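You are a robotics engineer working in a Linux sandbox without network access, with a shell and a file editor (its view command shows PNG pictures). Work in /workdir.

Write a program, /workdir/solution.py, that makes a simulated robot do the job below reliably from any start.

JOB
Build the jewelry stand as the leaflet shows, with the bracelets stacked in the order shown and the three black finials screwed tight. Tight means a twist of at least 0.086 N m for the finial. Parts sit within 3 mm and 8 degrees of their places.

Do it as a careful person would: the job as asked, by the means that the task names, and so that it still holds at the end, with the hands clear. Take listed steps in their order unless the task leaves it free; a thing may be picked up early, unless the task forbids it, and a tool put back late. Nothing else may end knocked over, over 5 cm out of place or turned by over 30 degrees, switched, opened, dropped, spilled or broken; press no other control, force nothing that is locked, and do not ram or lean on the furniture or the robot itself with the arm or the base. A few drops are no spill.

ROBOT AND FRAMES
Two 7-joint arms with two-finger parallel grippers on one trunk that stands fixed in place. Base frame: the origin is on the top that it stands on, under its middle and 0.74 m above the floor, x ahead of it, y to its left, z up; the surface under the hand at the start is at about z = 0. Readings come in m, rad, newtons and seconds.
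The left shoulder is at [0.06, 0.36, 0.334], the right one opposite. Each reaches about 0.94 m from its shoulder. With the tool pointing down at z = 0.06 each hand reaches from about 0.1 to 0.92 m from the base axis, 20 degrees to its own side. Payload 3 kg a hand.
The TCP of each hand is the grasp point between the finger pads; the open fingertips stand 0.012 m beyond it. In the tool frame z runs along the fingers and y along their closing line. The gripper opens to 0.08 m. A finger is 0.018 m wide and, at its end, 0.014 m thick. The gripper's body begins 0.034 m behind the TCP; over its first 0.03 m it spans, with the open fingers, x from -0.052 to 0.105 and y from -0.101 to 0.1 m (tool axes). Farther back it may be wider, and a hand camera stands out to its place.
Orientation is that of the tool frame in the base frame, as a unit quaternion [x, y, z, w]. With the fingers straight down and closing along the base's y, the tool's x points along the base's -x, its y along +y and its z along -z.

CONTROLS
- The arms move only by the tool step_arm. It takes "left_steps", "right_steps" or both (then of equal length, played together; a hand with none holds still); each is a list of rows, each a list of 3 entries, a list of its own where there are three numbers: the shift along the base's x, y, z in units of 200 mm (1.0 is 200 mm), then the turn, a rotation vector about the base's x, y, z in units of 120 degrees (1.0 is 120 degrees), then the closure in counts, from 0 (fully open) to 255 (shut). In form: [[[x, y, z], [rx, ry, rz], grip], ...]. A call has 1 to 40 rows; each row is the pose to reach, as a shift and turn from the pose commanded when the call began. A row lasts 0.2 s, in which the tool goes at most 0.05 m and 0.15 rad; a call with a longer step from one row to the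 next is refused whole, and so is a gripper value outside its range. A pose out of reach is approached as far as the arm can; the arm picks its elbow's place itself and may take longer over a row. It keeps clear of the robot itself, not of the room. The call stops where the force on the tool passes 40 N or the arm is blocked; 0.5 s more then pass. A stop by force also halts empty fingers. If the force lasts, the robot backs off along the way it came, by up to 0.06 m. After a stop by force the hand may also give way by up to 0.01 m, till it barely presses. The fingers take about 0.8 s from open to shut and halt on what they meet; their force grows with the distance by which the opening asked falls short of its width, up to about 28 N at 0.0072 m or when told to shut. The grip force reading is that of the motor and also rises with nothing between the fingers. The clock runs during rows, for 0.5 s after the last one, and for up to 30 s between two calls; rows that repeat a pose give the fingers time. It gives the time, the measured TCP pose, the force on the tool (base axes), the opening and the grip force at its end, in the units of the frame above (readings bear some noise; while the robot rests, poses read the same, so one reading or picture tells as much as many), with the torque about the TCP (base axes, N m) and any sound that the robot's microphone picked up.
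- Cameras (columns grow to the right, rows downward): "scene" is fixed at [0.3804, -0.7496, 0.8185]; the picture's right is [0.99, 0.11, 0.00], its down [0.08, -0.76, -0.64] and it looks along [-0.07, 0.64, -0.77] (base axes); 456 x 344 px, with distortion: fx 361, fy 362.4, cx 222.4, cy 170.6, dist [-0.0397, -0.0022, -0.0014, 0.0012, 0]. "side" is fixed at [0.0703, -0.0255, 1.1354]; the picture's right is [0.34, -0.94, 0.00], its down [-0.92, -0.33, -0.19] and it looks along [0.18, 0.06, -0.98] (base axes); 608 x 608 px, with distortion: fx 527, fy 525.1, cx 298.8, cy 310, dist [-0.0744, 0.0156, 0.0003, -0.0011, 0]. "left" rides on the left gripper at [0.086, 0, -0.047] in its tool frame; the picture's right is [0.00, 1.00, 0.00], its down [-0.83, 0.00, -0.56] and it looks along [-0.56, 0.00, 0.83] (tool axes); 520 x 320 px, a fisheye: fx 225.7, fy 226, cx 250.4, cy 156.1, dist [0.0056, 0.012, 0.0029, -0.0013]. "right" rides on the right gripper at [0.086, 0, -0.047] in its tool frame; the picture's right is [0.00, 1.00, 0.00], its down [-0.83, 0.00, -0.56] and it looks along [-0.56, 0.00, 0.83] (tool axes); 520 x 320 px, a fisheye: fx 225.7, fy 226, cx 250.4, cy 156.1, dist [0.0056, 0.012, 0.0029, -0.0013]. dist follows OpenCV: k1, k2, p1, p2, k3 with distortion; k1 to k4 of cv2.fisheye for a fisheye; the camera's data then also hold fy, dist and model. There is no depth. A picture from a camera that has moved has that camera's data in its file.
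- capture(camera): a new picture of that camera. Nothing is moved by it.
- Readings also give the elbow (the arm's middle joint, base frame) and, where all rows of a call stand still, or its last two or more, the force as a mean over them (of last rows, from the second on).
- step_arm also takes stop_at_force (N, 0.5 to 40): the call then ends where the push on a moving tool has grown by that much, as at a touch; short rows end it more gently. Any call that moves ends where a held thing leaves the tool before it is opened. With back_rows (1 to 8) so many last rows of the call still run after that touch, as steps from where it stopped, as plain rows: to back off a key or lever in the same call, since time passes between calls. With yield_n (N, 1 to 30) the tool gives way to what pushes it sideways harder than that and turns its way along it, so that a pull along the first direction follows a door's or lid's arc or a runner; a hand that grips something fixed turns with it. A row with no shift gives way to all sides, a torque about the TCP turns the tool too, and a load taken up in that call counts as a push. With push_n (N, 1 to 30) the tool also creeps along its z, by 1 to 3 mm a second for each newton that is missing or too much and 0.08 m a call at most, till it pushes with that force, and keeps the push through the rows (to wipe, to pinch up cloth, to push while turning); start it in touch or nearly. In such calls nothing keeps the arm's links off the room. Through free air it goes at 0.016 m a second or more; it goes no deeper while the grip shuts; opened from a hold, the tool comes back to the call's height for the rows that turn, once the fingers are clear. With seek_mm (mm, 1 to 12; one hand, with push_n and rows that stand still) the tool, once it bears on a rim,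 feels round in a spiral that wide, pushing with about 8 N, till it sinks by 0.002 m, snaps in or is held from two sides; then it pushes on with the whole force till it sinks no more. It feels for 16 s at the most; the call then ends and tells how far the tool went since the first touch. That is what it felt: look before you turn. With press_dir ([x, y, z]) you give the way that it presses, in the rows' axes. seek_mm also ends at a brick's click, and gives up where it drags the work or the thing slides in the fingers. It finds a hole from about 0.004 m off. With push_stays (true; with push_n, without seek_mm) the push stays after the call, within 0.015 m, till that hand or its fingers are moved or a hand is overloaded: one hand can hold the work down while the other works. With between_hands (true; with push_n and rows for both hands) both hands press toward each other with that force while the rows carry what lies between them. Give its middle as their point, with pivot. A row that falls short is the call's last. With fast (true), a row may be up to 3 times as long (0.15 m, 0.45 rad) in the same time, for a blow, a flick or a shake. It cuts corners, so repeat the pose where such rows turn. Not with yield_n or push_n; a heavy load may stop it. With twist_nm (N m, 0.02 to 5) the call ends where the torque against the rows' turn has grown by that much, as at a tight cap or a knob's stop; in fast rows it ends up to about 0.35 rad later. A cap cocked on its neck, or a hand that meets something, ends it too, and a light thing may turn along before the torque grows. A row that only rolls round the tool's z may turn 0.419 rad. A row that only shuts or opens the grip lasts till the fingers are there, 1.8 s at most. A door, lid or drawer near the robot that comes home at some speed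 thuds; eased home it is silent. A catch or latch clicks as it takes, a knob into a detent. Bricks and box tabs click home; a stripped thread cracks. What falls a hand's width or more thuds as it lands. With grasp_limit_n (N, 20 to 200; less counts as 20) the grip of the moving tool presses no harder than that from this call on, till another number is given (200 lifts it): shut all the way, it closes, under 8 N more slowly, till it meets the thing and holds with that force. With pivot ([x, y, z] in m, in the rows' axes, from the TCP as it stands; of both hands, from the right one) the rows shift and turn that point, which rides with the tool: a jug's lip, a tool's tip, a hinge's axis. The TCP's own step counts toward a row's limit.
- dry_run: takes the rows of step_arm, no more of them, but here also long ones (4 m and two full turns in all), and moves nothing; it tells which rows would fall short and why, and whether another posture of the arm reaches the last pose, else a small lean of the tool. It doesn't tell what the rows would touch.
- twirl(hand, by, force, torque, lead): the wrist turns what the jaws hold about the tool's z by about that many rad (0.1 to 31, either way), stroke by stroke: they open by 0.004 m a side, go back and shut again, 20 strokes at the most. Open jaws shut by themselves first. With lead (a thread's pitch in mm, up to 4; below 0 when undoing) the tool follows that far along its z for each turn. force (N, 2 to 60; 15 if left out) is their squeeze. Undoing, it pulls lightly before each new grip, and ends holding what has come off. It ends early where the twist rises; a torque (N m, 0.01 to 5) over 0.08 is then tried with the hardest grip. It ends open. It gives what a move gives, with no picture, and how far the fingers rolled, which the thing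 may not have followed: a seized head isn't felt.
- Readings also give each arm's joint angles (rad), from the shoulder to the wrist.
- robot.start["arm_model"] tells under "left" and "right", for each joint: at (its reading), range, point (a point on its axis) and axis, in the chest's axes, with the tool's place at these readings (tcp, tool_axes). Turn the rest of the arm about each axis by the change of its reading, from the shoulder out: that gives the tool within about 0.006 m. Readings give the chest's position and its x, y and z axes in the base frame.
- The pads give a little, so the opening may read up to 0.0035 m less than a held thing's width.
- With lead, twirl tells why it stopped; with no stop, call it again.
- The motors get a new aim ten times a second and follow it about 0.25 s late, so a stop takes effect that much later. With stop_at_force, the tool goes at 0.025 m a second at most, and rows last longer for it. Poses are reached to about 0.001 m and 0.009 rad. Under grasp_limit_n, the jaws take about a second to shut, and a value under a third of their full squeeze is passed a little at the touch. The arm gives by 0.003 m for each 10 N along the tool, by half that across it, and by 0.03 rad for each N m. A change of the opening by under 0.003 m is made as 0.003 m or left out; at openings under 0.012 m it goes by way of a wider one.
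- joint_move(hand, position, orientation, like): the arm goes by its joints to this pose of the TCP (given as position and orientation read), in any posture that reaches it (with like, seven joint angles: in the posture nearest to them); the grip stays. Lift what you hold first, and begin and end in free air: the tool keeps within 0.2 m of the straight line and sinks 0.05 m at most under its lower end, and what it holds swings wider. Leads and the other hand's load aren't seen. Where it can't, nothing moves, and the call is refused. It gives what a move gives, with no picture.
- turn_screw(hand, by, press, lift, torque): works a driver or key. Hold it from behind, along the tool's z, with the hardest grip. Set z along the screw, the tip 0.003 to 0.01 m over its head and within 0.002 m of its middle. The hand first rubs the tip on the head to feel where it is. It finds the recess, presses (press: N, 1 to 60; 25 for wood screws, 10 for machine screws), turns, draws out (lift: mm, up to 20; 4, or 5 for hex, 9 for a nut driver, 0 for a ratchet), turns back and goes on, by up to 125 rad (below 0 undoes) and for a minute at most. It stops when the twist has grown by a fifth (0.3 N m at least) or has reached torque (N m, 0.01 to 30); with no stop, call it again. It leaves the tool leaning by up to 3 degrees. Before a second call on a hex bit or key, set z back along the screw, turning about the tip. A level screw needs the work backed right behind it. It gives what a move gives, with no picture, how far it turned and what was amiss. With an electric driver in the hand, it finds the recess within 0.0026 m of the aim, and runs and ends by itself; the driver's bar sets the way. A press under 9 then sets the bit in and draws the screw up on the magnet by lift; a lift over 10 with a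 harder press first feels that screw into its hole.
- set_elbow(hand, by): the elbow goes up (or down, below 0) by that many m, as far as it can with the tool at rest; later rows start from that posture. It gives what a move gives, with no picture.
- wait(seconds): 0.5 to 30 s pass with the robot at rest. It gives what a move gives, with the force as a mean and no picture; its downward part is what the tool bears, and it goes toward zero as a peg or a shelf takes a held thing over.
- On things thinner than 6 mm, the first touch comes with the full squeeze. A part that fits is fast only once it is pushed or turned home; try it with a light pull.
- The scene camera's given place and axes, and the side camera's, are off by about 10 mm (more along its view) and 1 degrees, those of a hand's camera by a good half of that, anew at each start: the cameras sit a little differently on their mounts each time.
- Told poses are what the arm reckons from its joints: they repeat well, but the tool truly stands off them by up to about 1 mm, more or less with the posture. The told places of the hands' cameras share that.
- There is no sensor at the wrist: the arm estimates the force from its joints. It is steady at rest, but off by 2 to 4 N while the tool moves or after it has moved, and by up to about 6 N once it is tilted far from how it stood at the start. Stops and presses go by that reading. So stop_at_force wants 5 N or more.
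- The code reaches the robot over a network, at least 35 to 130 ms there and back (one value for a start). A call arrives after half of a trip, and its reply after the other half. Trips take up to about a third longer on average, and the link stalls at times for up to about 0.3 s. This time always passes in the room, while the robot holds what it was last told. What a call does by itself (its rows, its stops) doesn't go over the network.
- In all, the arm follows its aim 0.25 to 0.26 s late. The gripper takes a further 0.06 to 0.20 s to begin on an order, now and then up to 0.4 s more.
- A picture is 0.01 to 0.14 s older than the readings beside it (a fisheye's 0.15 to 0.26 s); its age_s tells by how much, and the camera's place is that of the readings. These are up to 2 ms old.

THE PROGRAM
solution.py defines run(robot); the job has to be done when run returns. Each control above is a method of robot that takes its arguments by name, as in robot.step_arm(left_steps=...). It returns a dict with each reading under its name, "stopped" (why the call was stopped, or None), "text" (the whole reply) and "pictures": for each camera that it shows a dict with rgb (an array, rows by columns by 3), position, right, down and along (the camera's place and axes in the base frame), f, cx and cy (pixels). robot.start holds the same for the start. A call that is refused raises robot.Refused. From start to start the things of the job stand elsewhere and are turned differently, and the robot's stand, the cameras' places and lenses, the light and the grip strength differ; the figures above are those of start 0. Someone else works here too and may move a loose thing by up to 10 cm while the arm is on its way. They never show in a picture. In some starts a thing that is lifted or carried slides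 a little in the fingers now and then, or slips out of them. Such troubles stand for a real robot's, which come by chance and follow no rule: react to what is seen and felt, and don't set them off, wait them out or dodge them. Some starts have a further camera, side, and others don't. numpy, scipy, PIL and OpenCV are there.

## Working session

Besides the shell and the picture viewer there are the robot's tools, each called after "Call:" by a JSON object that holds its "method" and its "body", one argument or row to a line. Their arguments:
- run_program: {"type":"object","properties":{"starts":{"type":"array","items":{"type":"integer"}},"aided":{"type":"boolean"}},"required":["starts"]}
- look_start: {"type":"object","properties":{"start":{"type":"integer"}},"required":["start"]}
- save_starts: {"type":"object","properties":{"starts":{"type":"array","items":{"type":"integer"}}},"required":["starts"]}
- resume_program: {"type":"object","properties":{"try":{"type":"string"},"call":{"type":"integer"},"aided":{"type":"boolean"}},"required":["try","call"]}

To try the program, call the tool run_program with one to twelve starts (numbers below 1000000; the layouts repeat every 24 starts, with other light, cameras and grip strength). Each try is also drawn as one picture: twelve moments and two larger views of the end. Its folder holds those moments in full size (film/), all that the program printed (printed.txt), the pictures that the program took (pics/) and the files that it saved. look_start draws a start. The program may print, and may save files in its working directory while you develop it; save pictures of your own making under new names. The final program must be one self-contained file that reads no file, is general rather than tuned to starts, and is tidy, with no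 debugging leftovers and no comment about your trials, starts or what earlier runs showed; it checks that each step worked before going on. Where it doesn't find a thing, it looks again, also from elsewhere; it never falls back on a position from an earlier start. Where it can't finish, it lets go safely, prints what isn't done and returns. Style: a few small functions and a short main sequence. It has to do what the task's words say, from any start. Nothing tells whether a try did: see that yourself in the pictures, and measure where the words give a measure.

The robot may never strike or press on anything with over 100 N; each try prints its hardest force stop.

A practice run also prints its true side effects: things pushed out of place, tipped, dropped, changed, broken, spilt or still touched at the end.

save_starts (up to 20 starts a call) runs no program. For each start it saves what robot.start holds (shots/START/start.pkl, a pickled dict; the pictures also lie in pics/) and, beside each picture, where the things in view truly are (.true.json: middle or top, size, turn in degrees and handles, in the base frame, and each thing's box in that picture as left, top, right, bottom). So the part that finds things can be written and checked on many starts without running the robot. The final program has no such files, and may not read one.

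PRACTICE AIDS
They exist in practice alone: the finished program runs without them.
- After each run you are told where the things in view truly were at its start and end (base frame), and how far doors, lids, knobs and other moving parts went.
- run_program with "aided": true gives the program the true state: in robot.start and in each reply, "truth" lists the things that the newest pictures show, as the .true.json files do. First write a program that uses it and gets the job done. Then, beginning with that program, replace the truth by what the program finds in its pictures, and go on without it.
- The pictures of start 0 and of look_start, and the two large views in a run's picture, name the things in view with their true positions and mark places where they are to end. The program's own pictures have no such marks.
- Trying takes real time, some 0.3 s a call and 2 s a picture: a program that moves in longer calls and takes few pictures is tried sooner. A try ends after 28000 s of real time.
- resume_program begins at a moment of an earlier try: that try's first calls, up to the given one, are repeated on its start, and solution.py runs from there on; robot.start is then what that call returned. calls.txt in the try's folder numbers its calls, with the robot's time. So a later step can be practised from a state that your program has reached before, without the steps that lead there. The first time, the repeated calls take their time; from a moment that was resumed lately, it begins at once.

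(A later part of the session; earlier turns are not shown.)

```bash
cd /workdir && cat src/40_arm.py src/50_room.py
```

```text
# ------------------------------------------------------------------ one arm

WIDE = 0.08
# The hand as boxes in the tool's frame (mm): low and high x, y and z.
HAND_BOXES = [(-24, 24, -103, 103, -45, -33.5), (-33, 33, -105, 105, -104, -42), (-54, -30, -19, 19, -84, -42.5),
              (30, 85, -12, 12, -99, -62), (76, 106, -20, 20, -75, -47), (85, 116, -20, 20, -87, -59),
              (-45, 45, -45, 45, -160, -96), (-72, -20, -72, 72, -155, -118), (-8, 8, -97, 97, -125, -104)]
FINGER_BOXES = [(-9, 9, 0, 14, -8, 12), (-10.5, 10.5, 0, 21, -20, -5), (-11, 11, 0, 27, -36, -18)]
# The links as balls: the joint that they ride on, their middle and their radius (mm).
LINK_BALLS = [(1, 0, 60, 0, 75), (1, 0, -60, 0, 75), (1, 0, 0, 110, 75), (1, 0, 0, 210, 70),
              (3, 0, 50, 0, 72), (3, 0, -50, 0, 72), (3, -82, 0, 100, 70), (3, -82, 0, 190, 75), (3, -82, 0, 280, 90),
              (4, 0, 55, 0, 62), (4, 0, -55, 0, 62), (6, 0, 0, -35, 58), (6, 0, 0, 40, 55)]
HAND_BALLS = [(6, 0, y, 140, 55) for y in (-70, 0, 70)] + [(6, 90, 0, 140, 45), (6, 0, 0, 190, 60)]
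BALLS = LINK_BALLS + HAND_BALLS


def hand_boxes(opening):
    """The hand's boxes as low and high corners."""
    hand, finger = (np.reshape(boxes, (-1, 3, 2)).transpose(0, 2, 1) * MM for boxes in (HAND_BOXES, FINGER_BOXES))
    finger = finger + opening / 2 * Y
    return np.sort(np.r_[hand, finger, finger * [1, -1, 1]], axis=1)


def hand_corners(opening):
    return hand_boxes(opening)[:, list(product((0, 1), repeat=3)), range(3)].reshape(-1, 3)


class Arm:
    """The controls and readings of one arm, and what it holds."""

    def __init__(self, robot, name):
        self.robot, self.name = robot, name
        self.linkage = Linkage(robot.start["arm_model"][name], robot.start["chest position"])
        self.closure, self.load = 0, None
        self.gripped = self.hold = None  # the load's pose in the hand, as it was gripped and as last seen
        self.read(robot.start)
        self.hover = self.tool
        eye = np.eye(4)
        eye[:3] = np.transpose([robot.start["pictures"][name][key] for key in ("right", "down", "along", "position")])
        self.mount = inv(self.tool) @ eye

    def read(self, reply):
        self.tool = shift(reply[f"{self.name}_position"])
        self.tool[:3, :3] = Rotation.from_quat(reply[f"{self.name}_orientation"]).as_matrix()
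        self.joints = np.array(reply[f"{self.name}_joint angles"])
        self.force = np.array(reply[f"{self.name}_ft_force"])
        self.twist = reply[f"{self.name}_wrist_torque"][2]
        self.opening = reply[f"{self.name}_gripper_width"]
        if self.load:
            self.load.pose = self.tool @ self.hold

    def call(self, control, **arguments):
        try:
            reply = getattr(self.robot, control)(**arguments)
        except self.robot.Refused as refusal:
            raise Refusal(f"{control} was refused: {refusal}")
        self.read(reply)
        if self.load and self.opening < 0.4 * self.load.kind.width * MM:
            lost, self.load = self.load, None
            lost.pose, lost.fallen = shift((MAT_TOP * MM - lost.skin[:, 2].min()) * Z) @ lost.pose, True
            raise Trouble(f"the {lost.kind.name} slipped out of the fingers")
        return reply

    def steps(self, steps, openings=None, **options):
        rows = []
        for i, step in enumerate(steps):
            if openings:
                self.closure = int(np.clip(255 * (1 - openings[i] / WIDE), 0, 255))
            rows.append([(step[:3] / 0.2).tolist(), (step[3:] / (120 * DEG)).tolist(), self.closure])
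        return self.call("step_arm", **{f"{self.name}_steps": rows}, **options)

    def slide(self, tool, pace=0.02, **options):
        """Go straight to a pose, by so many metres a row."""
        step = step_between(self.tool, tool)
        count = min(40, int(max(norm(step[:3]) / pace, norm(step[3:]) / 0.12)) + 1)
        return self.steps([step * (i + 1) / count for i in range(count)], **options)

    def swing(self, posture):
        """Turn the joints evenly to a posture, or else lead the tool the same way. Tells whether either can be done."""
        linkage, led = self.linkage, [self.joints]
        way = linkage.frames(np.linspace(self.joints, posture, int(5 * abs(posture - self.joints).max()) + 2))[2][1:]
        try:
            self.call("joint_move", hand=self.name, position=place(way[-1]).tolist(), like=posture.tolist(),
                      orientation=Rotation.from_matrix(way[-1, :3, :3]).as_quat().tolist())
        except Refusal:
            for tool in way:
                led.append(linkage.followed(led[-1], tool, 2)[-1])
            print("  !! refused", self.name, self.joints, posture, led[-1])  # DEV
            if abs(led[-1] - posture)[3:].max() > 0.6 or linkage.slack(np.array(led[1:])).min() < 0:
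                return False
            for tool in way:
                if self.slide(tool)["stopped"] or norm(place(tool) - place(self.tool)) > 0.01:
                    break
        finally:
            self.hover = self.tool
        if norm(place(way[-1]) - place(self.tool)) > 5 * MM:
            raise Trouble(f"the {self.name} arm stopped on its way")
        return True

    def grip(self, opening):
        self.steps([np.zeros(6)], [opening])

    def look(self):
        self.call("wait", seconds=0.5)
        return View(self, self.robot.capture(camera=self.name)["pictures"][self.name], self.tool, self.opening)

    def balls(self, postures, table):
        """The middles of the balls in each posture, and their radii."""
        axes, origins, _ = self.linkage.frames(postures)
        middles = [origins[joint] + axes[joint] @ np.multiply(middle, MM) for joint, *middle, _ in table]
        return np.stack(middles, axis=1), np.array(table)[:, 4] * MM


# ------------------------------------------------------------------ keeping clear

FAR, RULED_OUT = 0.03, (np.inf, None)
GUARD = 0.021  # the robot keeps its hands this far from its own body


def cheapest(options, price, near_enough=0.05):
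    """Of (cost, option) pairs, the one that costs least once price has added to it or ruled it out."""
    best = np.inf, None
    for cost, option in sorted(options, key=lambda pair: pair[0]):
        if cost > best[0] - near_enough:
            break
        extra, result = price(option)
        if cost + extra < best[0]:
            best = cost + extra, result
    return best


class Room:
    """The free space round one arm, and the ways through it."""

    def __init__(self, bench, arm, without=None, parked=False):
        self.bench, self.arm, self.refused = bench, arm, []
        standing = bench.besides(without, *(hand.load for hand in bench.arms))
        self.tree = cKDTree(np.concatenate([body.skin for body in standing]))
        self.points = self.tree.data.T.copy()
        self.guards = GUARD * (np.arange(self.tree.n) < len(FEET.skin))
        other = bench.other(arm)
        (self.middles,), self.radii = other.balls(bench.parking(other) if parked else other.joints, BALLS)

    def hand_gap(self, tool, opening, touching_down=False):
        """The hand's distance from all things and, unless it is touching down, from the ground."""
        boxes, corners = hand_boxes(opening), carried(tool, hand_corners(opening))
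        height = (corners[:, 2] - self.bench.ground(corners)).min()
        if height < MM:
            return -FAR
        near = np.all([(row > low - FAR) & (row < high + FAR)
                       for row, low, high in zip(self.points, corners.min(0), corners.max(0))], axis=0)
        points = np.float32(tool[:3, :3].T @ (np.c_[self.points[:, near], self.middles.T] - tool[:3, 3:]))
        outside = (np.maximum(low - points, points - high) for low, high in np.float32(boxes[..., None]))
        apart = np.min([np.sqrt((by.clip(0) ** 2).sum(0)) + by.max(0).clip(max=0) for by in outside], axis=0)
        gap = (apart - np.r_[self.guards[near], self.radii]).min()
        return min(gap, FAR, FAR if touching_down else height)

    def body_gap(self, body):
        return min(FAR, self.tree.query(body.skin, distance_upper_bound=FAR)[0].min())

    def link_gaps(self, postures):
        middles, radii = self.arm.balls(postures, BALLS)
        links, hand = slice(4, len(LINK_BALLS)), slice(len(LINK_BALLS), None)
        to_things = self.tree.query(middles[:, links], distance_upper_bound=0.1 + FAR)[0] - radii[links]
        to_other = norm(middles[:, :, None] - self.middles) - self.radii - radii[:, None]
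        to_itself = norm(middles[:, hand, None] - middles[:, None, :4]) - radii[:4] - radii[hand, None] + 0.02
        return np.min([to_things.min(1), to_other.min((1, 2)), to_itself.min((1, 2))], axis=0).clip(max=FAR)

    def gap(self, posture):
        """The least distance of the arm and its load from anything."""
        arm, tool = self.arm, self.arm.linkage.frames(posture)[2][0]
        gap = min(self.hand_gap(tool, arm.opening), self.link_gaps(posture)[0])
        if arm.load:
            load = Body(arm.load.shape, tool @ arm.hold)
            gap = min(gap, self.body_gap(load), load.skin[:, 2].min() - MAT_TOP * MM)
        return gap

    def posture_for(self, tool, onward=None):
        """(strain, posture) for a pose from which the tool can go straight on to another."""
        linkage = self.arm.linkage
        postures = linkage.postures(tool)
        postures = postures[(linkage.slack(postures) > 0.04) & (abs(postures[:, [2, 4]]) < 1.2).all(1)]
        if len(postures):
            gaps = self.link_gaps(postures)
            strain = (postures[:, [2, 4]] ** 2).sum(1) + ramp(linkage.slack(postures), 0.3, 0) ** 2 + 1 - gaps / FAR
            for i in [i for i in np.argsort(strain) if gaps[i] > 10 * MM][:6:2]:
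                passed = postures[[i]] if onward is None else linkage.followed(postures[i], onward, 3)
                if linkage.slack(passed).min() > 0.03 and self.link_gaps(passed).min() > 5 * MM:
                    return strain[i], postures[i]
        return RULED_OUT

    def passable(self, start, end, margin):
        """Whether the joints can turn evenly from one posture to another."""
        coarse = self.arm.linkage.frames(np.linspace(start, end, 9))[2]
        ends = place(coarse[[0, -1]])
        if (any(norm(np.r_[start, end] - leg) < 0.05 for leg in self.refused)
                or place(coarse)[:, 2].min() < ends[:, 2].min() - 0.03
                or norm(place(coarse) - np.linspace(*ends, 9)).max() > 0.16):
            return False
        length = norm(np.diff(place(coarse), axis=0)).sum() + 0.12 * abs(np.diff(coarse[:, :3, :3], axis=0)).max(
            (1, 2)).sum()
        share, at_first = 0, min(margin, self.gap(start) - MM)
        while share < 1:
            gap = self.gap(start + share * (end - start))
            if gap < min(15 * MM, at_first + 0.1 * length * share, margin + 0.1 * length * (1 - share)):
                return False
            share += max(0.8 * gap, 4 * MM) / (length + 1e-6)
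        return True

    def stops(self, posture):
        """Postures to pass through that hold the tool higher than this one does."""
        linkage = self.arm.linkage
        tool = linkage.frames(posture)[2][0]
        out = unit((place(tool) - linkage.shoulder) * [1, 1, 0])
        raised = [linkage.followed(posture, shift(up * Z + by * out) @ tool)[-1]
                  for up, by in product((0.06, 0.15, 0.27), (0, 0.07, 0.15, -0.12))]
        high = [np.array([side, back, 0, bend, 0, np.pi - bend - back, posture[6]])
                for side, (back, bend) in product((0, 0.6), ((-0.5, 2.3), (-0.3, 1.8)))]
        return [q for q in raised + high if linkage.slack(q) > 0.03 and self.gap(q) > 15 * MM]

    def way_out(self, posture, margin):
        """Postures that lead by small steps from a tight spot up into free air."""
        linkage, stops = self.arm.linkage, [posture]
        for step in CHANCE.normal([0, 0, 0.03, 0, 0, 0], [0.03, 0.03, 0.02, 0.12, 0.12, 0.2], (150, 6)):
            tool = linkage.frames(stops[-1])[2][0]
            onward = linkage.followed(stops[-1], nudged(tool, step), 2)[-1]
            if (tool[2, 3] < 0.42 and linkage.slack(onward) > 0.04 and abs(onward[[2, 4]]).max() < 1.2
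                    and self.gap(onward) > margin / 0.7 and self.passable(stops[-1], onward, margin)):
                stops.append(onward)
        return stops[1:]

    def chain(self, stops, margin):
        """The shortest clear chain of these postures from the second to the first, if there is one."""
        lengths, clear = norm(stops[:, None] - stops) + 0.3, set()
        while True:
            onward, chain = dijkstra(lengths, indices=0, return_predecessors=True)[1], [1]
            if onward[1] < 0:
                return None
            while chain[-1]:
                a, b = chain[-1], onward[chain[-1]]
                if (a, b) not in clear and not self.passable(stops[a], stops[b], margin):
                    lengths[a, b] = lengths[b, a] = np.inf
                    break
                clear.add((a, b))
                chain.append(b)
            else:
                return stops[chain[1:]]

    def route(self, goal):
        start = self.arm.joints
        stops, margin = [goal, start], max(0, 0.7 * min(self.gap(start), self.gap(goal)) - MM)
        for more in (lambda _: [], self.stops, *[lambda posture: self.way_out(posture, margin)] * 5):
            stops += more(start) + more(goal)
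            chain = self.chain(np.array(stops), margin)
            if chain is not None:
                return chain
        raise Trouble(f"the {self.arm.name} arm has no clear way")

    def travel(self, goal):
        while goal is not None and len(self.refused) < 12:
            for posture in self.route(goal):
                if not self.arm.swing(posture):
                    self.refused.append(np.r_[self.arm.joints, posture])
                    break
            else:
                return
        raise Trouble(f"the {self.arm.name} arm cannot get there")
```

```bash
cd /workdir && cat src/80_fit.py src/82_work.py src/90_main.py
```

```text
# ------------------------------------------------------------------ the leaflet

@dataclass
class Seat:
    """Where a kind of part belongs, as a spot (mm) on the body that carries it."""
    kind: Kind
    carrier: Body
    spot: tuple
    short: float = 0  # how far over its place the part is let go

    @property
    def home(self):
        return self.carrier.pose @ shift(np.multiply(self.spot, MM))

    @property
    def pose(self):
        return self.home @ shift((self.short + self.kind.thread) * MM * Z)


def leaflet(bench):
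    """The leaflet's steps in their order, each as the seats that it fills."""
    def fitted(name):
        return next(part for part in bench.fitted if part.kind.name == name)

    yield [*(Seat(KINDS["cone"], bench.base, (*peg, MARBLE_TOP)) for peg in CONE_PEGS),
           Seat(KINDS["column"], bench.base, (*COLUMN_PEG, MARBLE_TOP)),
           Seat(KINDS["cup"], bench.base, (*RECESS, MARBLE_TOP - 6))]
    for level, colour in enumerate(BRACELET_ORDER):
        yield [Seat(KINDS[f"{colour} bracelet"], bench.base, (*COLUMN_PEG, MARBLE_TOP + 16 * level), max(0, 22 - 16 * level))]
    for size, socket in SOCKETS.items():
        yield [Seat(KINDS[f"{size} post"], bench.base, (*socket, MARBLE_TOP))]
    for (name, depth), size in product((("bar", 19), ("finial", 9)), sorted(POST_LENGTHS, key=POST_LENGTHS.get)):
        yield [Seat(KINDS[name], fitted(f"{size} post"), (0, 0, POST_LENGTHS[size] - depth))]


# ------------------------------------------------------------------ the moves

TIGHT = 0.086  # N m
THREAD = 6.2 * 2 * np.pi  # the turn that takes a finial down its stud
UNITS = np.array([MM] * 3 + [DEG] * 3)  # DEV


def fit_hold(arm, views):
    """Fit how the held part sits in the fingers, in which it may have slid."""
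    def fitted(start, swing, handicap):
        body = Body(kind.shape, start @ arm.gripped)
        refine(body, views, [3, 2, 3, *swing], (), (7, 5, 3), axes=np.eye(4))
        fit = refine(body, views, [1.5, 1.5, 1.5, *swing], (), (3, 2, 1.5), axes=np.eye(4))
        return fit - handicap, body.pose if handicap else arm.gripped, body.pose

    kind = arm.load.kind
    if kind.small:
        return
    index, old = views[0].index, arm.gripped  # DEV
    views = [View(arm, view.picture, np.eye(4), view.opening) for view in views]
    fits = [fitted(shift(-slid * MM * arm.tool[2, :3]), [0.3, 0.7, 0.3], 0.06 * bool(slid))
            for slid in np.arange(0, kind.grip / 6 + 1, 3)]
    fits += [fitted(turn(swung * DEG * Y), [3 if kind.width > 50 else 0.3, 3, 0.3], 0.2) for swung in range(-18, 19, 6)]
    fit, arm.gripped, arm.hold = max(fits, key=lambda f: f[0])
    arm.load.pose = arm.tool @ arm.hold
    print("  hold v%d fit %.2f alt %.2f w %.1f" % (index, fits[0][0], max(f[0] for f in fits[1:]), arm.opening / MM), step_between(old, arm.hold) / UNITS, "SLID" * int(fit > fits[0][0]))  # DEV


def hover_over(bench, arm, part, posture, opening):
    """Go to a posture over a loose part and make sure that it has not been moved meanwhile."""
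    arm.grip(opening)
    Room(bench, arm).travel(posture)
    sure = evidence(Body(part.shape, part.pose), [arm.look()], [1, 1] + [0.1] * 4, (2, 2, 1.5), bench.besides(part))
    print("  hover v%d sure %.2f" % (len(LOG) - 1, sure), "pitch %.0f" % (np.arcsin(arm.tool[2, 0]) / DEG))  # DEV
    if sure < 0.04:
        raise Trouble(f"the {part.kind.name} has moved")


def take(bench, arm, part, seat):
    """Pick a loose part up. Tells whether it is held so that it can go straight to its seat."""
    room = Room(bench, arm, part)
    plan = plan_take(room, part, seat, False)[1] or plan_take(room, part, seat, True)[1]
    if plan is None:
        raise Trouble(f"the {part.kind.name} cannot be gripped where it lies")
    grasp, posture, direct = plan
    hover_over(bench, arm, part, posture, grasp.opening)
    touched = arm.slide(grasp.tool, 4 * MM, stop_at_force=12)["stopped"]
    if norm(place(arm.tool) - place(grasp.tool)) > (3 if touched or direct else 7) * MM:
        raise Trouble(f"the fingers met something on their way down to the {part.kind.name}")
    arm.grip(0)
    print("  gripped", step_between(grasp.tool, arm.tool) / UNITS, arm.force, arm.opening, direct)  # DEV
    if not 0.45 * part.kind.width * MM < arm.opening < grasp.opening - 2 * MM:
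        raise Trouble(f"the fingers missed the {part.kind.name}")
    hold = grasp.hold if arm.opening < (part.kind.width + 2) * MM else inv(grasp.tool) @ part.pose
    strayed = step_between(np.eye(4), inv(arm.tool) @ grasp.tool) * [1, 0, 1, 0, 1, 0]  # the pads undo the rest
    arm.load = part
    arm.gripped = arm.hold = nudged(np.eye(4), strayed) @ hold
    arm.slide(grasp.hover, 6 * MM, stop_at_force=15)
    fit_hold(arm, [arm.look()])
    return direct and arm.opening > 0.7 * part.kind.width * MM


def let_go(arm):
    """Open the fingers if they are shut, and go back to where the hand last hovered."""
    arm.load = None
    if arm.closure == 255:
        arm.grip(min(WIDE, arm.opening + 0.011))
    arm.slide(arm.hover, 8 * MM)


def set_down(bench, arm, seat):
    """Put the held part down on a free spot, from where it can be taken better."""
    part, room = arm.load, Room(bench, arm)
    pose, posture = plan_rest(room, part.kind, arm.hold, seat)
    tool = pose @ inv(arm.hold)
    room.travel(posture)
    fit_hold(arm, [arm.look()])
    arm.slide(shift(-MM * Z) @ tool, 2 * MM, stop_at_force=7)
    print("  set down", part.middle / MM, "lean %.0f" % (lean(part.pose) / DEG), (arm.tool - tool)[2, 3] / MM)  # DEV
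    let_go(arm)
    part.moves += 1
    if lean(part.pose) < 0.6:
        part.pose = bench.upright(part)


def tip_over(bench, arm, bar):
    """Push a bar on by a quarter turn. Tells whether it lay where that can be done."""
    plan = plan_tip(Room(bench, arm, bar), bar)
    if plan:
        tool, posture, push = plan
        hover_over(bench, arm, bar, posture, TIPPING)
        if not arm.slide(tool, 4 * MM, stop_at_force=12)["stopped"]:
            arm.slide(shift(push) @ tool, (4 + 8 * bench.whim) * MM)
            bar.pose = shift(push * [1, 1, 0]) @ bench.upright(bar)
        let_go(arm)
    return bool(plan)


def lower(arm, goal, pace):
    """Bring the held part in line with a pose, and then down to it or till it touches."""
    step = step_between(arm.load.pose, goal)
    if norm(step[3:]) > 0.8 * DEG:
        step = step_between(arm.tool, goal @ inv(arm.hold))
    else:
        step[3:] = 0
    lined_up = int(max(norm(step[:2]) / 0.005, norm(step[3:]) / 0.04)) + 1
    down = min(40 - lined_up, int(abs(step[2]) / pace) + 1)
    steps = [step * [1, 1, 0, 1, 1, 1] * k / lined_up for k in range(1, lined_up)]
    return arm.steps(steps + [step * [1, 1, (k + 1) / down, 1, 1, 1] for k in range(down)], stop_at_force=7)


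def seat_offset(bench, seat, views):
    """How well the views show a seat's carrier, and how far off its reckoned place they have the seat."""
    carrier = Body(seat.carrier.shape, seat.carrier.pose)
    doubt = [2, 2, 1, *LEVEL[1:], 0.2] if carrier.shape is BASE else [2, 2, *LEVEL, 1]
    fit = refine(carrier, views, doubt, (), (6, 4, 3, 2, 1.5), bench.besides(seat.carrier))
    offset = place(carrier.pose @ inv(seat.carrier.pose) @ seat.home - seat.home)
    print("  carrier fit %.2f" % fit, offset / MM, "v%d" % views[0].index)  # DEV
    return fit, (offset - (0.4 * offset).clip(-0.7 * MM, 0.7 * MM)) * (fit > 0.35)


def take_aim(bench, arm, seat):
    """Hover over a seat and view it from both sides of the held part. Gives the pose that the part must reach."""
    room, views = Room(bench, arm), []
    plan = plan_seat(room, seat.kind, arm.hold, seat)[1]
    if plan is None:
        return None
    room.travel(plan[1])
    for side in (1, -1):
        for aside, down in ((20, 10), (20, 0), (10, 0), (0, 0)):
            tool = shift(-down * MM * Z) @ arm.hover @ shift(side * aside * MM * Y)
            if room.gap(arm.linkage.followed(arm.joints, tool, 2)[-1]) > 6 * MM:
                break
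        arm.slide(tool, 0.01)
        views.append(arm.look())
    fit_hold(arm, views)
    fit, offset = seat_offset(bench, seat, views)
    if 0 < fit < 0.4 - 0.15 * bench.whim:
        raise Trouble(f"the seat of the {seat.kind.name} is not where it was")
    return shift(offset) @ plan[0]


def peck(arm, seat, goal):
    """Lower the held part to a pose or till it touches. Gives the height (mm) that is left."""
    kind = seat.kind
    lower(arm, shift((kind.snug - kind.thread + 6) * MM * Z) @ goal, 3 * MM)
    lower(arm, shift(-4 * MM * (not seat.short) * Z) @ goal, 1.2 * MM)
    print("  peck left %.1f" % ((arm.load.pose - goal)[2, 3] / MM), arm.force, step_between(goal, arm.load.pose) / UNITS)  # DEV
    return (arm.load.pose - goal)[2, 3] / MM


def put_in(bench, arm, seat):
    """Bring the held part into its seat, feeling round for it if need be. Tells whether that could be done."""
    def back_off(height):
        arm.slide(shift(height * MM * Z) @ arm.tool, 3 * MM)

    kind = seat.kind
    for ring in (1.2, 2.2):
        goal = take_aim(bench, arm, seat)
        if goal is None:
            return False
        lower(arm, shift((kind.entry + 10 - seat.short) * MM * Z) @ goal, 3 * MM)
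        entered = kind.snug / 2 + 1.5
        if kind.thread:  # a finial that has caught must not be lifted again, so first feel where the stud ends
            entered = peck(arm, seat, shift(6 * MM * arm.tool[:3, 1]) @ goal) - 2
            back_off(6)
        for aside in [0 * X] + [turn(angle * Z)[:3, 0] for angle in np.arange(0, 6, 1.5 / ring)]:
            left = peck(arm, seat, shift(ring * MM * aside) @ goal)
            if left < entered:
                arm.hover = shift((arm.hover - arm.tool)[2, 3] * Z) @ arm.tool
                return True
            back_off(6 + max(0, kind.snug - kind.thread - left))
        arm.slide(arm.hover, 5 * MM)
    return False


def screw_tight(bench, arm, finial):
    """Turn the finial in short strokes, which keep the fingers off the next bar, till it bears the twist."""
    arm.load, wide = None, (finial.kind.width + 7) * MM
    pitch = np.arcsin(arm.tool[2, 0]) * (abs(arm.tool[2, 0]) > 0.1)
    middle = downward(heading(arm.tool) + np.pi, pitch)
    middle[:3, 3] = place(finial.pose) + (finial.kind.grip * MM - DEEPER) * Z
    stroke = widest_stroke(Room(bench, arm, finial), arm.joints, shift(DEEPER * Z) @ middle) or 0.6
    angles = np.r_[np.linspace(0, stroke, int(stroke / (0.14 if pitch else 0.38)) + 2), stroke]
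    to_and_fro, openings = [spin(angle) for angle in np.r_[angles, stroke - angles]], np.repeat([wide, 0], len(angles))
    turned = borne = 0
    arm.grip(wide)
    while borne < 2 and turned < 2.2 * THREAD:
        if turned == 0 or reply["stopped"]:
            arm.slide(nudged(middle, spin(-stroke / 2)))
        count = int(np.clip((THREAD - turned) / stroke + 1, 1, 40 // len(to_and_fro)))
        reply = arm.steps(to_and_fro * count, list(openings) * count)
        if arm.opening < wide / 2:
            raise Trouble("the finial is not on its stud")
        turned, held = turned + count * stroke, arm.twist
        arm.grip(wide)
        borne = borne + 1 if turned > THREAD and held - arm.twist > 1.2 * TIGHT else 0
        print("%.2f" % (held - arm.twist), end="* " if turned > THREAD else " ")  # DEV
    print("screw", stroke, "%.2f" % pitch)  # DEV
    arm.slide(middle)
    return borne == 2


def square_up(bench, bar):
    """Screwing drags a bar round within its play; a pinch on one of its arms turns it back in line."""
    def price(option):
        room, tool = option
        cost, posture = approach(room, tool, shift(0.045 * Z) @ tool, 0.034)
        return cost, (room.arm, tool, posture)

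    rooms = [Room(bench, arm, bar, parked=True) for arm in bench.arms]
    plan = cheapest([(stretch(room.arm, bar.middle) + 4 * abs(pitch),
                      (room, bar.pose @ shift(off, 0, 0.012) @ downward(yaw, pitch)))
                     for room, off, yaw, pitch in product(rooms, (0.035, -0.035), (0, np.pi), PITCHES)], price)[1]
    if plan is None:
        raise Trouble("a bar is out of reach")
    arm, tool, posture = plan
    make_way(bench, arm)
    arm.grip(0.034)
    Room(bench, arm).travel(posture)
    if not arm.slide(tool, 3 * MM, stop_at_force=9)["stopped"]:
        arm.grip(0)
    in_line = 7 * MM < arm.opening < 10.5 * MM
    print("  pinch", arm.opening, arm.force)  # DEV
    let_go(arm)
    if not in_line:
        raise Trouble("a bar does not come in line with the base")


def seated(bench, arm, seat, part):
    """Whether the part shows in its place, from where the hand is or else from where nothing hides it."""
    def shown(views):
        fit, offset = seat_offset(bench, seat, views)
        seen = Body(part.shape, shift(offset) @ seat.home)
        sure = evidence(seen, views, [3, 3, 0.7 + seat.kind.thread, 1, 1, 5], (6, 4, 3, 2, 1.5), bench.besides(part))
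        print("  seated v%d sure %.2f" % (views[0].index, sure), step_between(shift(offset) @ seat.home, seen.pose) / UNITS, tr(lambda t: norm(t["centre"] - seen.middle) < 0.009))  # DEV
        return fit > 0.35 and sure > 0.11 and norm(place(seen.pose - seat.home) - offset) < 6 * MM

    return shown([arm.look()]) or shown(look_closely(bench, arm, part))


def advance(bench, seat):
    """Bring a part to a seat, or into a better position for that. Tells whether the seat is filled."""
    kind, direct = seat.kind, True
    arm = next((arm for arm in bench.arms if arm.load), None)
    if arm is None:
        parts = [part for part in bench.loose if part.kind is kind]
        choice = choose(bench, parts, seat) or choose(bench, parts, seat, cramped=True)
        if choice is None:
            bench.forget(*parts)
            raise Trouble(f"no {kind.name} is in sight and within reach")
        arm, part, _ = choice
        print(kind.name, arm.name, part.middle / MM)  # DEV
        make_way(bench, arm)
        inspect(bench, arm, part)
        if part.rolled and tip_over(bench, arm, part):
            return False
        direct = take(bench, arm, part, seat)
    part = arm.load
    make_way(bench, arm)
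    try:
        if not (direct and put_in(bench, arm, seat)):
            set_down(bench, arm, seat)
            return False
    except Trouble:
        if arm.load or norm((part.middle - place(seat.home))[:2]) > 5 * MM:
            raise
        part.pose = seat.pose  # it slipped right over its seat and may have dropped in
    tight = kind.thread and screw_tight(bench, arm, part)
    let_go(arm)
    part.pose = seat.home
    if not (tight or seated(bench, arm, seat, part)):
        raise Trouble(f"the {kind.name} does not sit in its place")
    if kind.thread and not tight:
        print(f"Not done: the finial on the {seat.carrier.kind.name} did not come tight.")
    bench.loose.remove(part)
    bench.fitted.append(part)
    return True


def draw_back(bench):
    for arm in bench.arms:
        if arm.load:
            arm.slide(arm.hover, 4 * MM)
        else:
            let_go(arm)


def recover(bench):
    """Get the hands clear, and find the base and the loose parts anew."""
    draw_back(bench)
    views = look_around(bench)
    follow_base(bench, views)
    take_stock(bench, views)


def fill(bench, seats):
    """Fill the seats of one step; one that gives trouble waits till the others have had their turn."""
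    bench.whim, troubled = 0, False
    for _ in range(8 + 3 * len(seats)):
        try:
            if troubled:
                recover(bench)
            troubled = False
            if advance(bench, seats[0]):
                seats.pop(0)
        except Trouble as trouble:
            print(f"Trying again: {trouble}.")
            bench.whim, troubled = bench.whim + 0.7, True
            if not any(arm.load for arm in bench.arms):
                seats.append(seats.pop(0))
        if not seats:
            return
    raise Trouble(f"the {seats[0].kind.name} could not be fitted")


# ------------------------------------------------------------------ the job

def build(bench):
    get_bearings(bench)
    for seats in leaflet(bench):
        fill(bench, seats)
    for part in bench.fitted:
        if part.shape is BAR:
            persist(bench, square_up, part)


def stand_clear(bench):
    """Put down what is still held, and take both hands out of the way."""
    draw_back(bench)
    for arm in bench.arms:
        if arm.load:
            set_down(bench, arm, None)
    for arm in bench.arms:
        make_way(bench, arm)


def run(robot):
    bench = Bench(robot)
    try:
        build(bench)
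    except Trouble as trouble:
        left = [name for name, kind in KINDS.items() if sum(part.kind is kind for part in bench.fitted) < kind.count]
        print(f"Not done: {trouble}. Still to be fitted: {', '.join(left) or 'nothing'}.")
    try:
        if bench.base:
            persist(bench, stand_clear)
    except Trouble as trouble:
        print(f"Not done: the hands are not parked, as {trouble}.")
```

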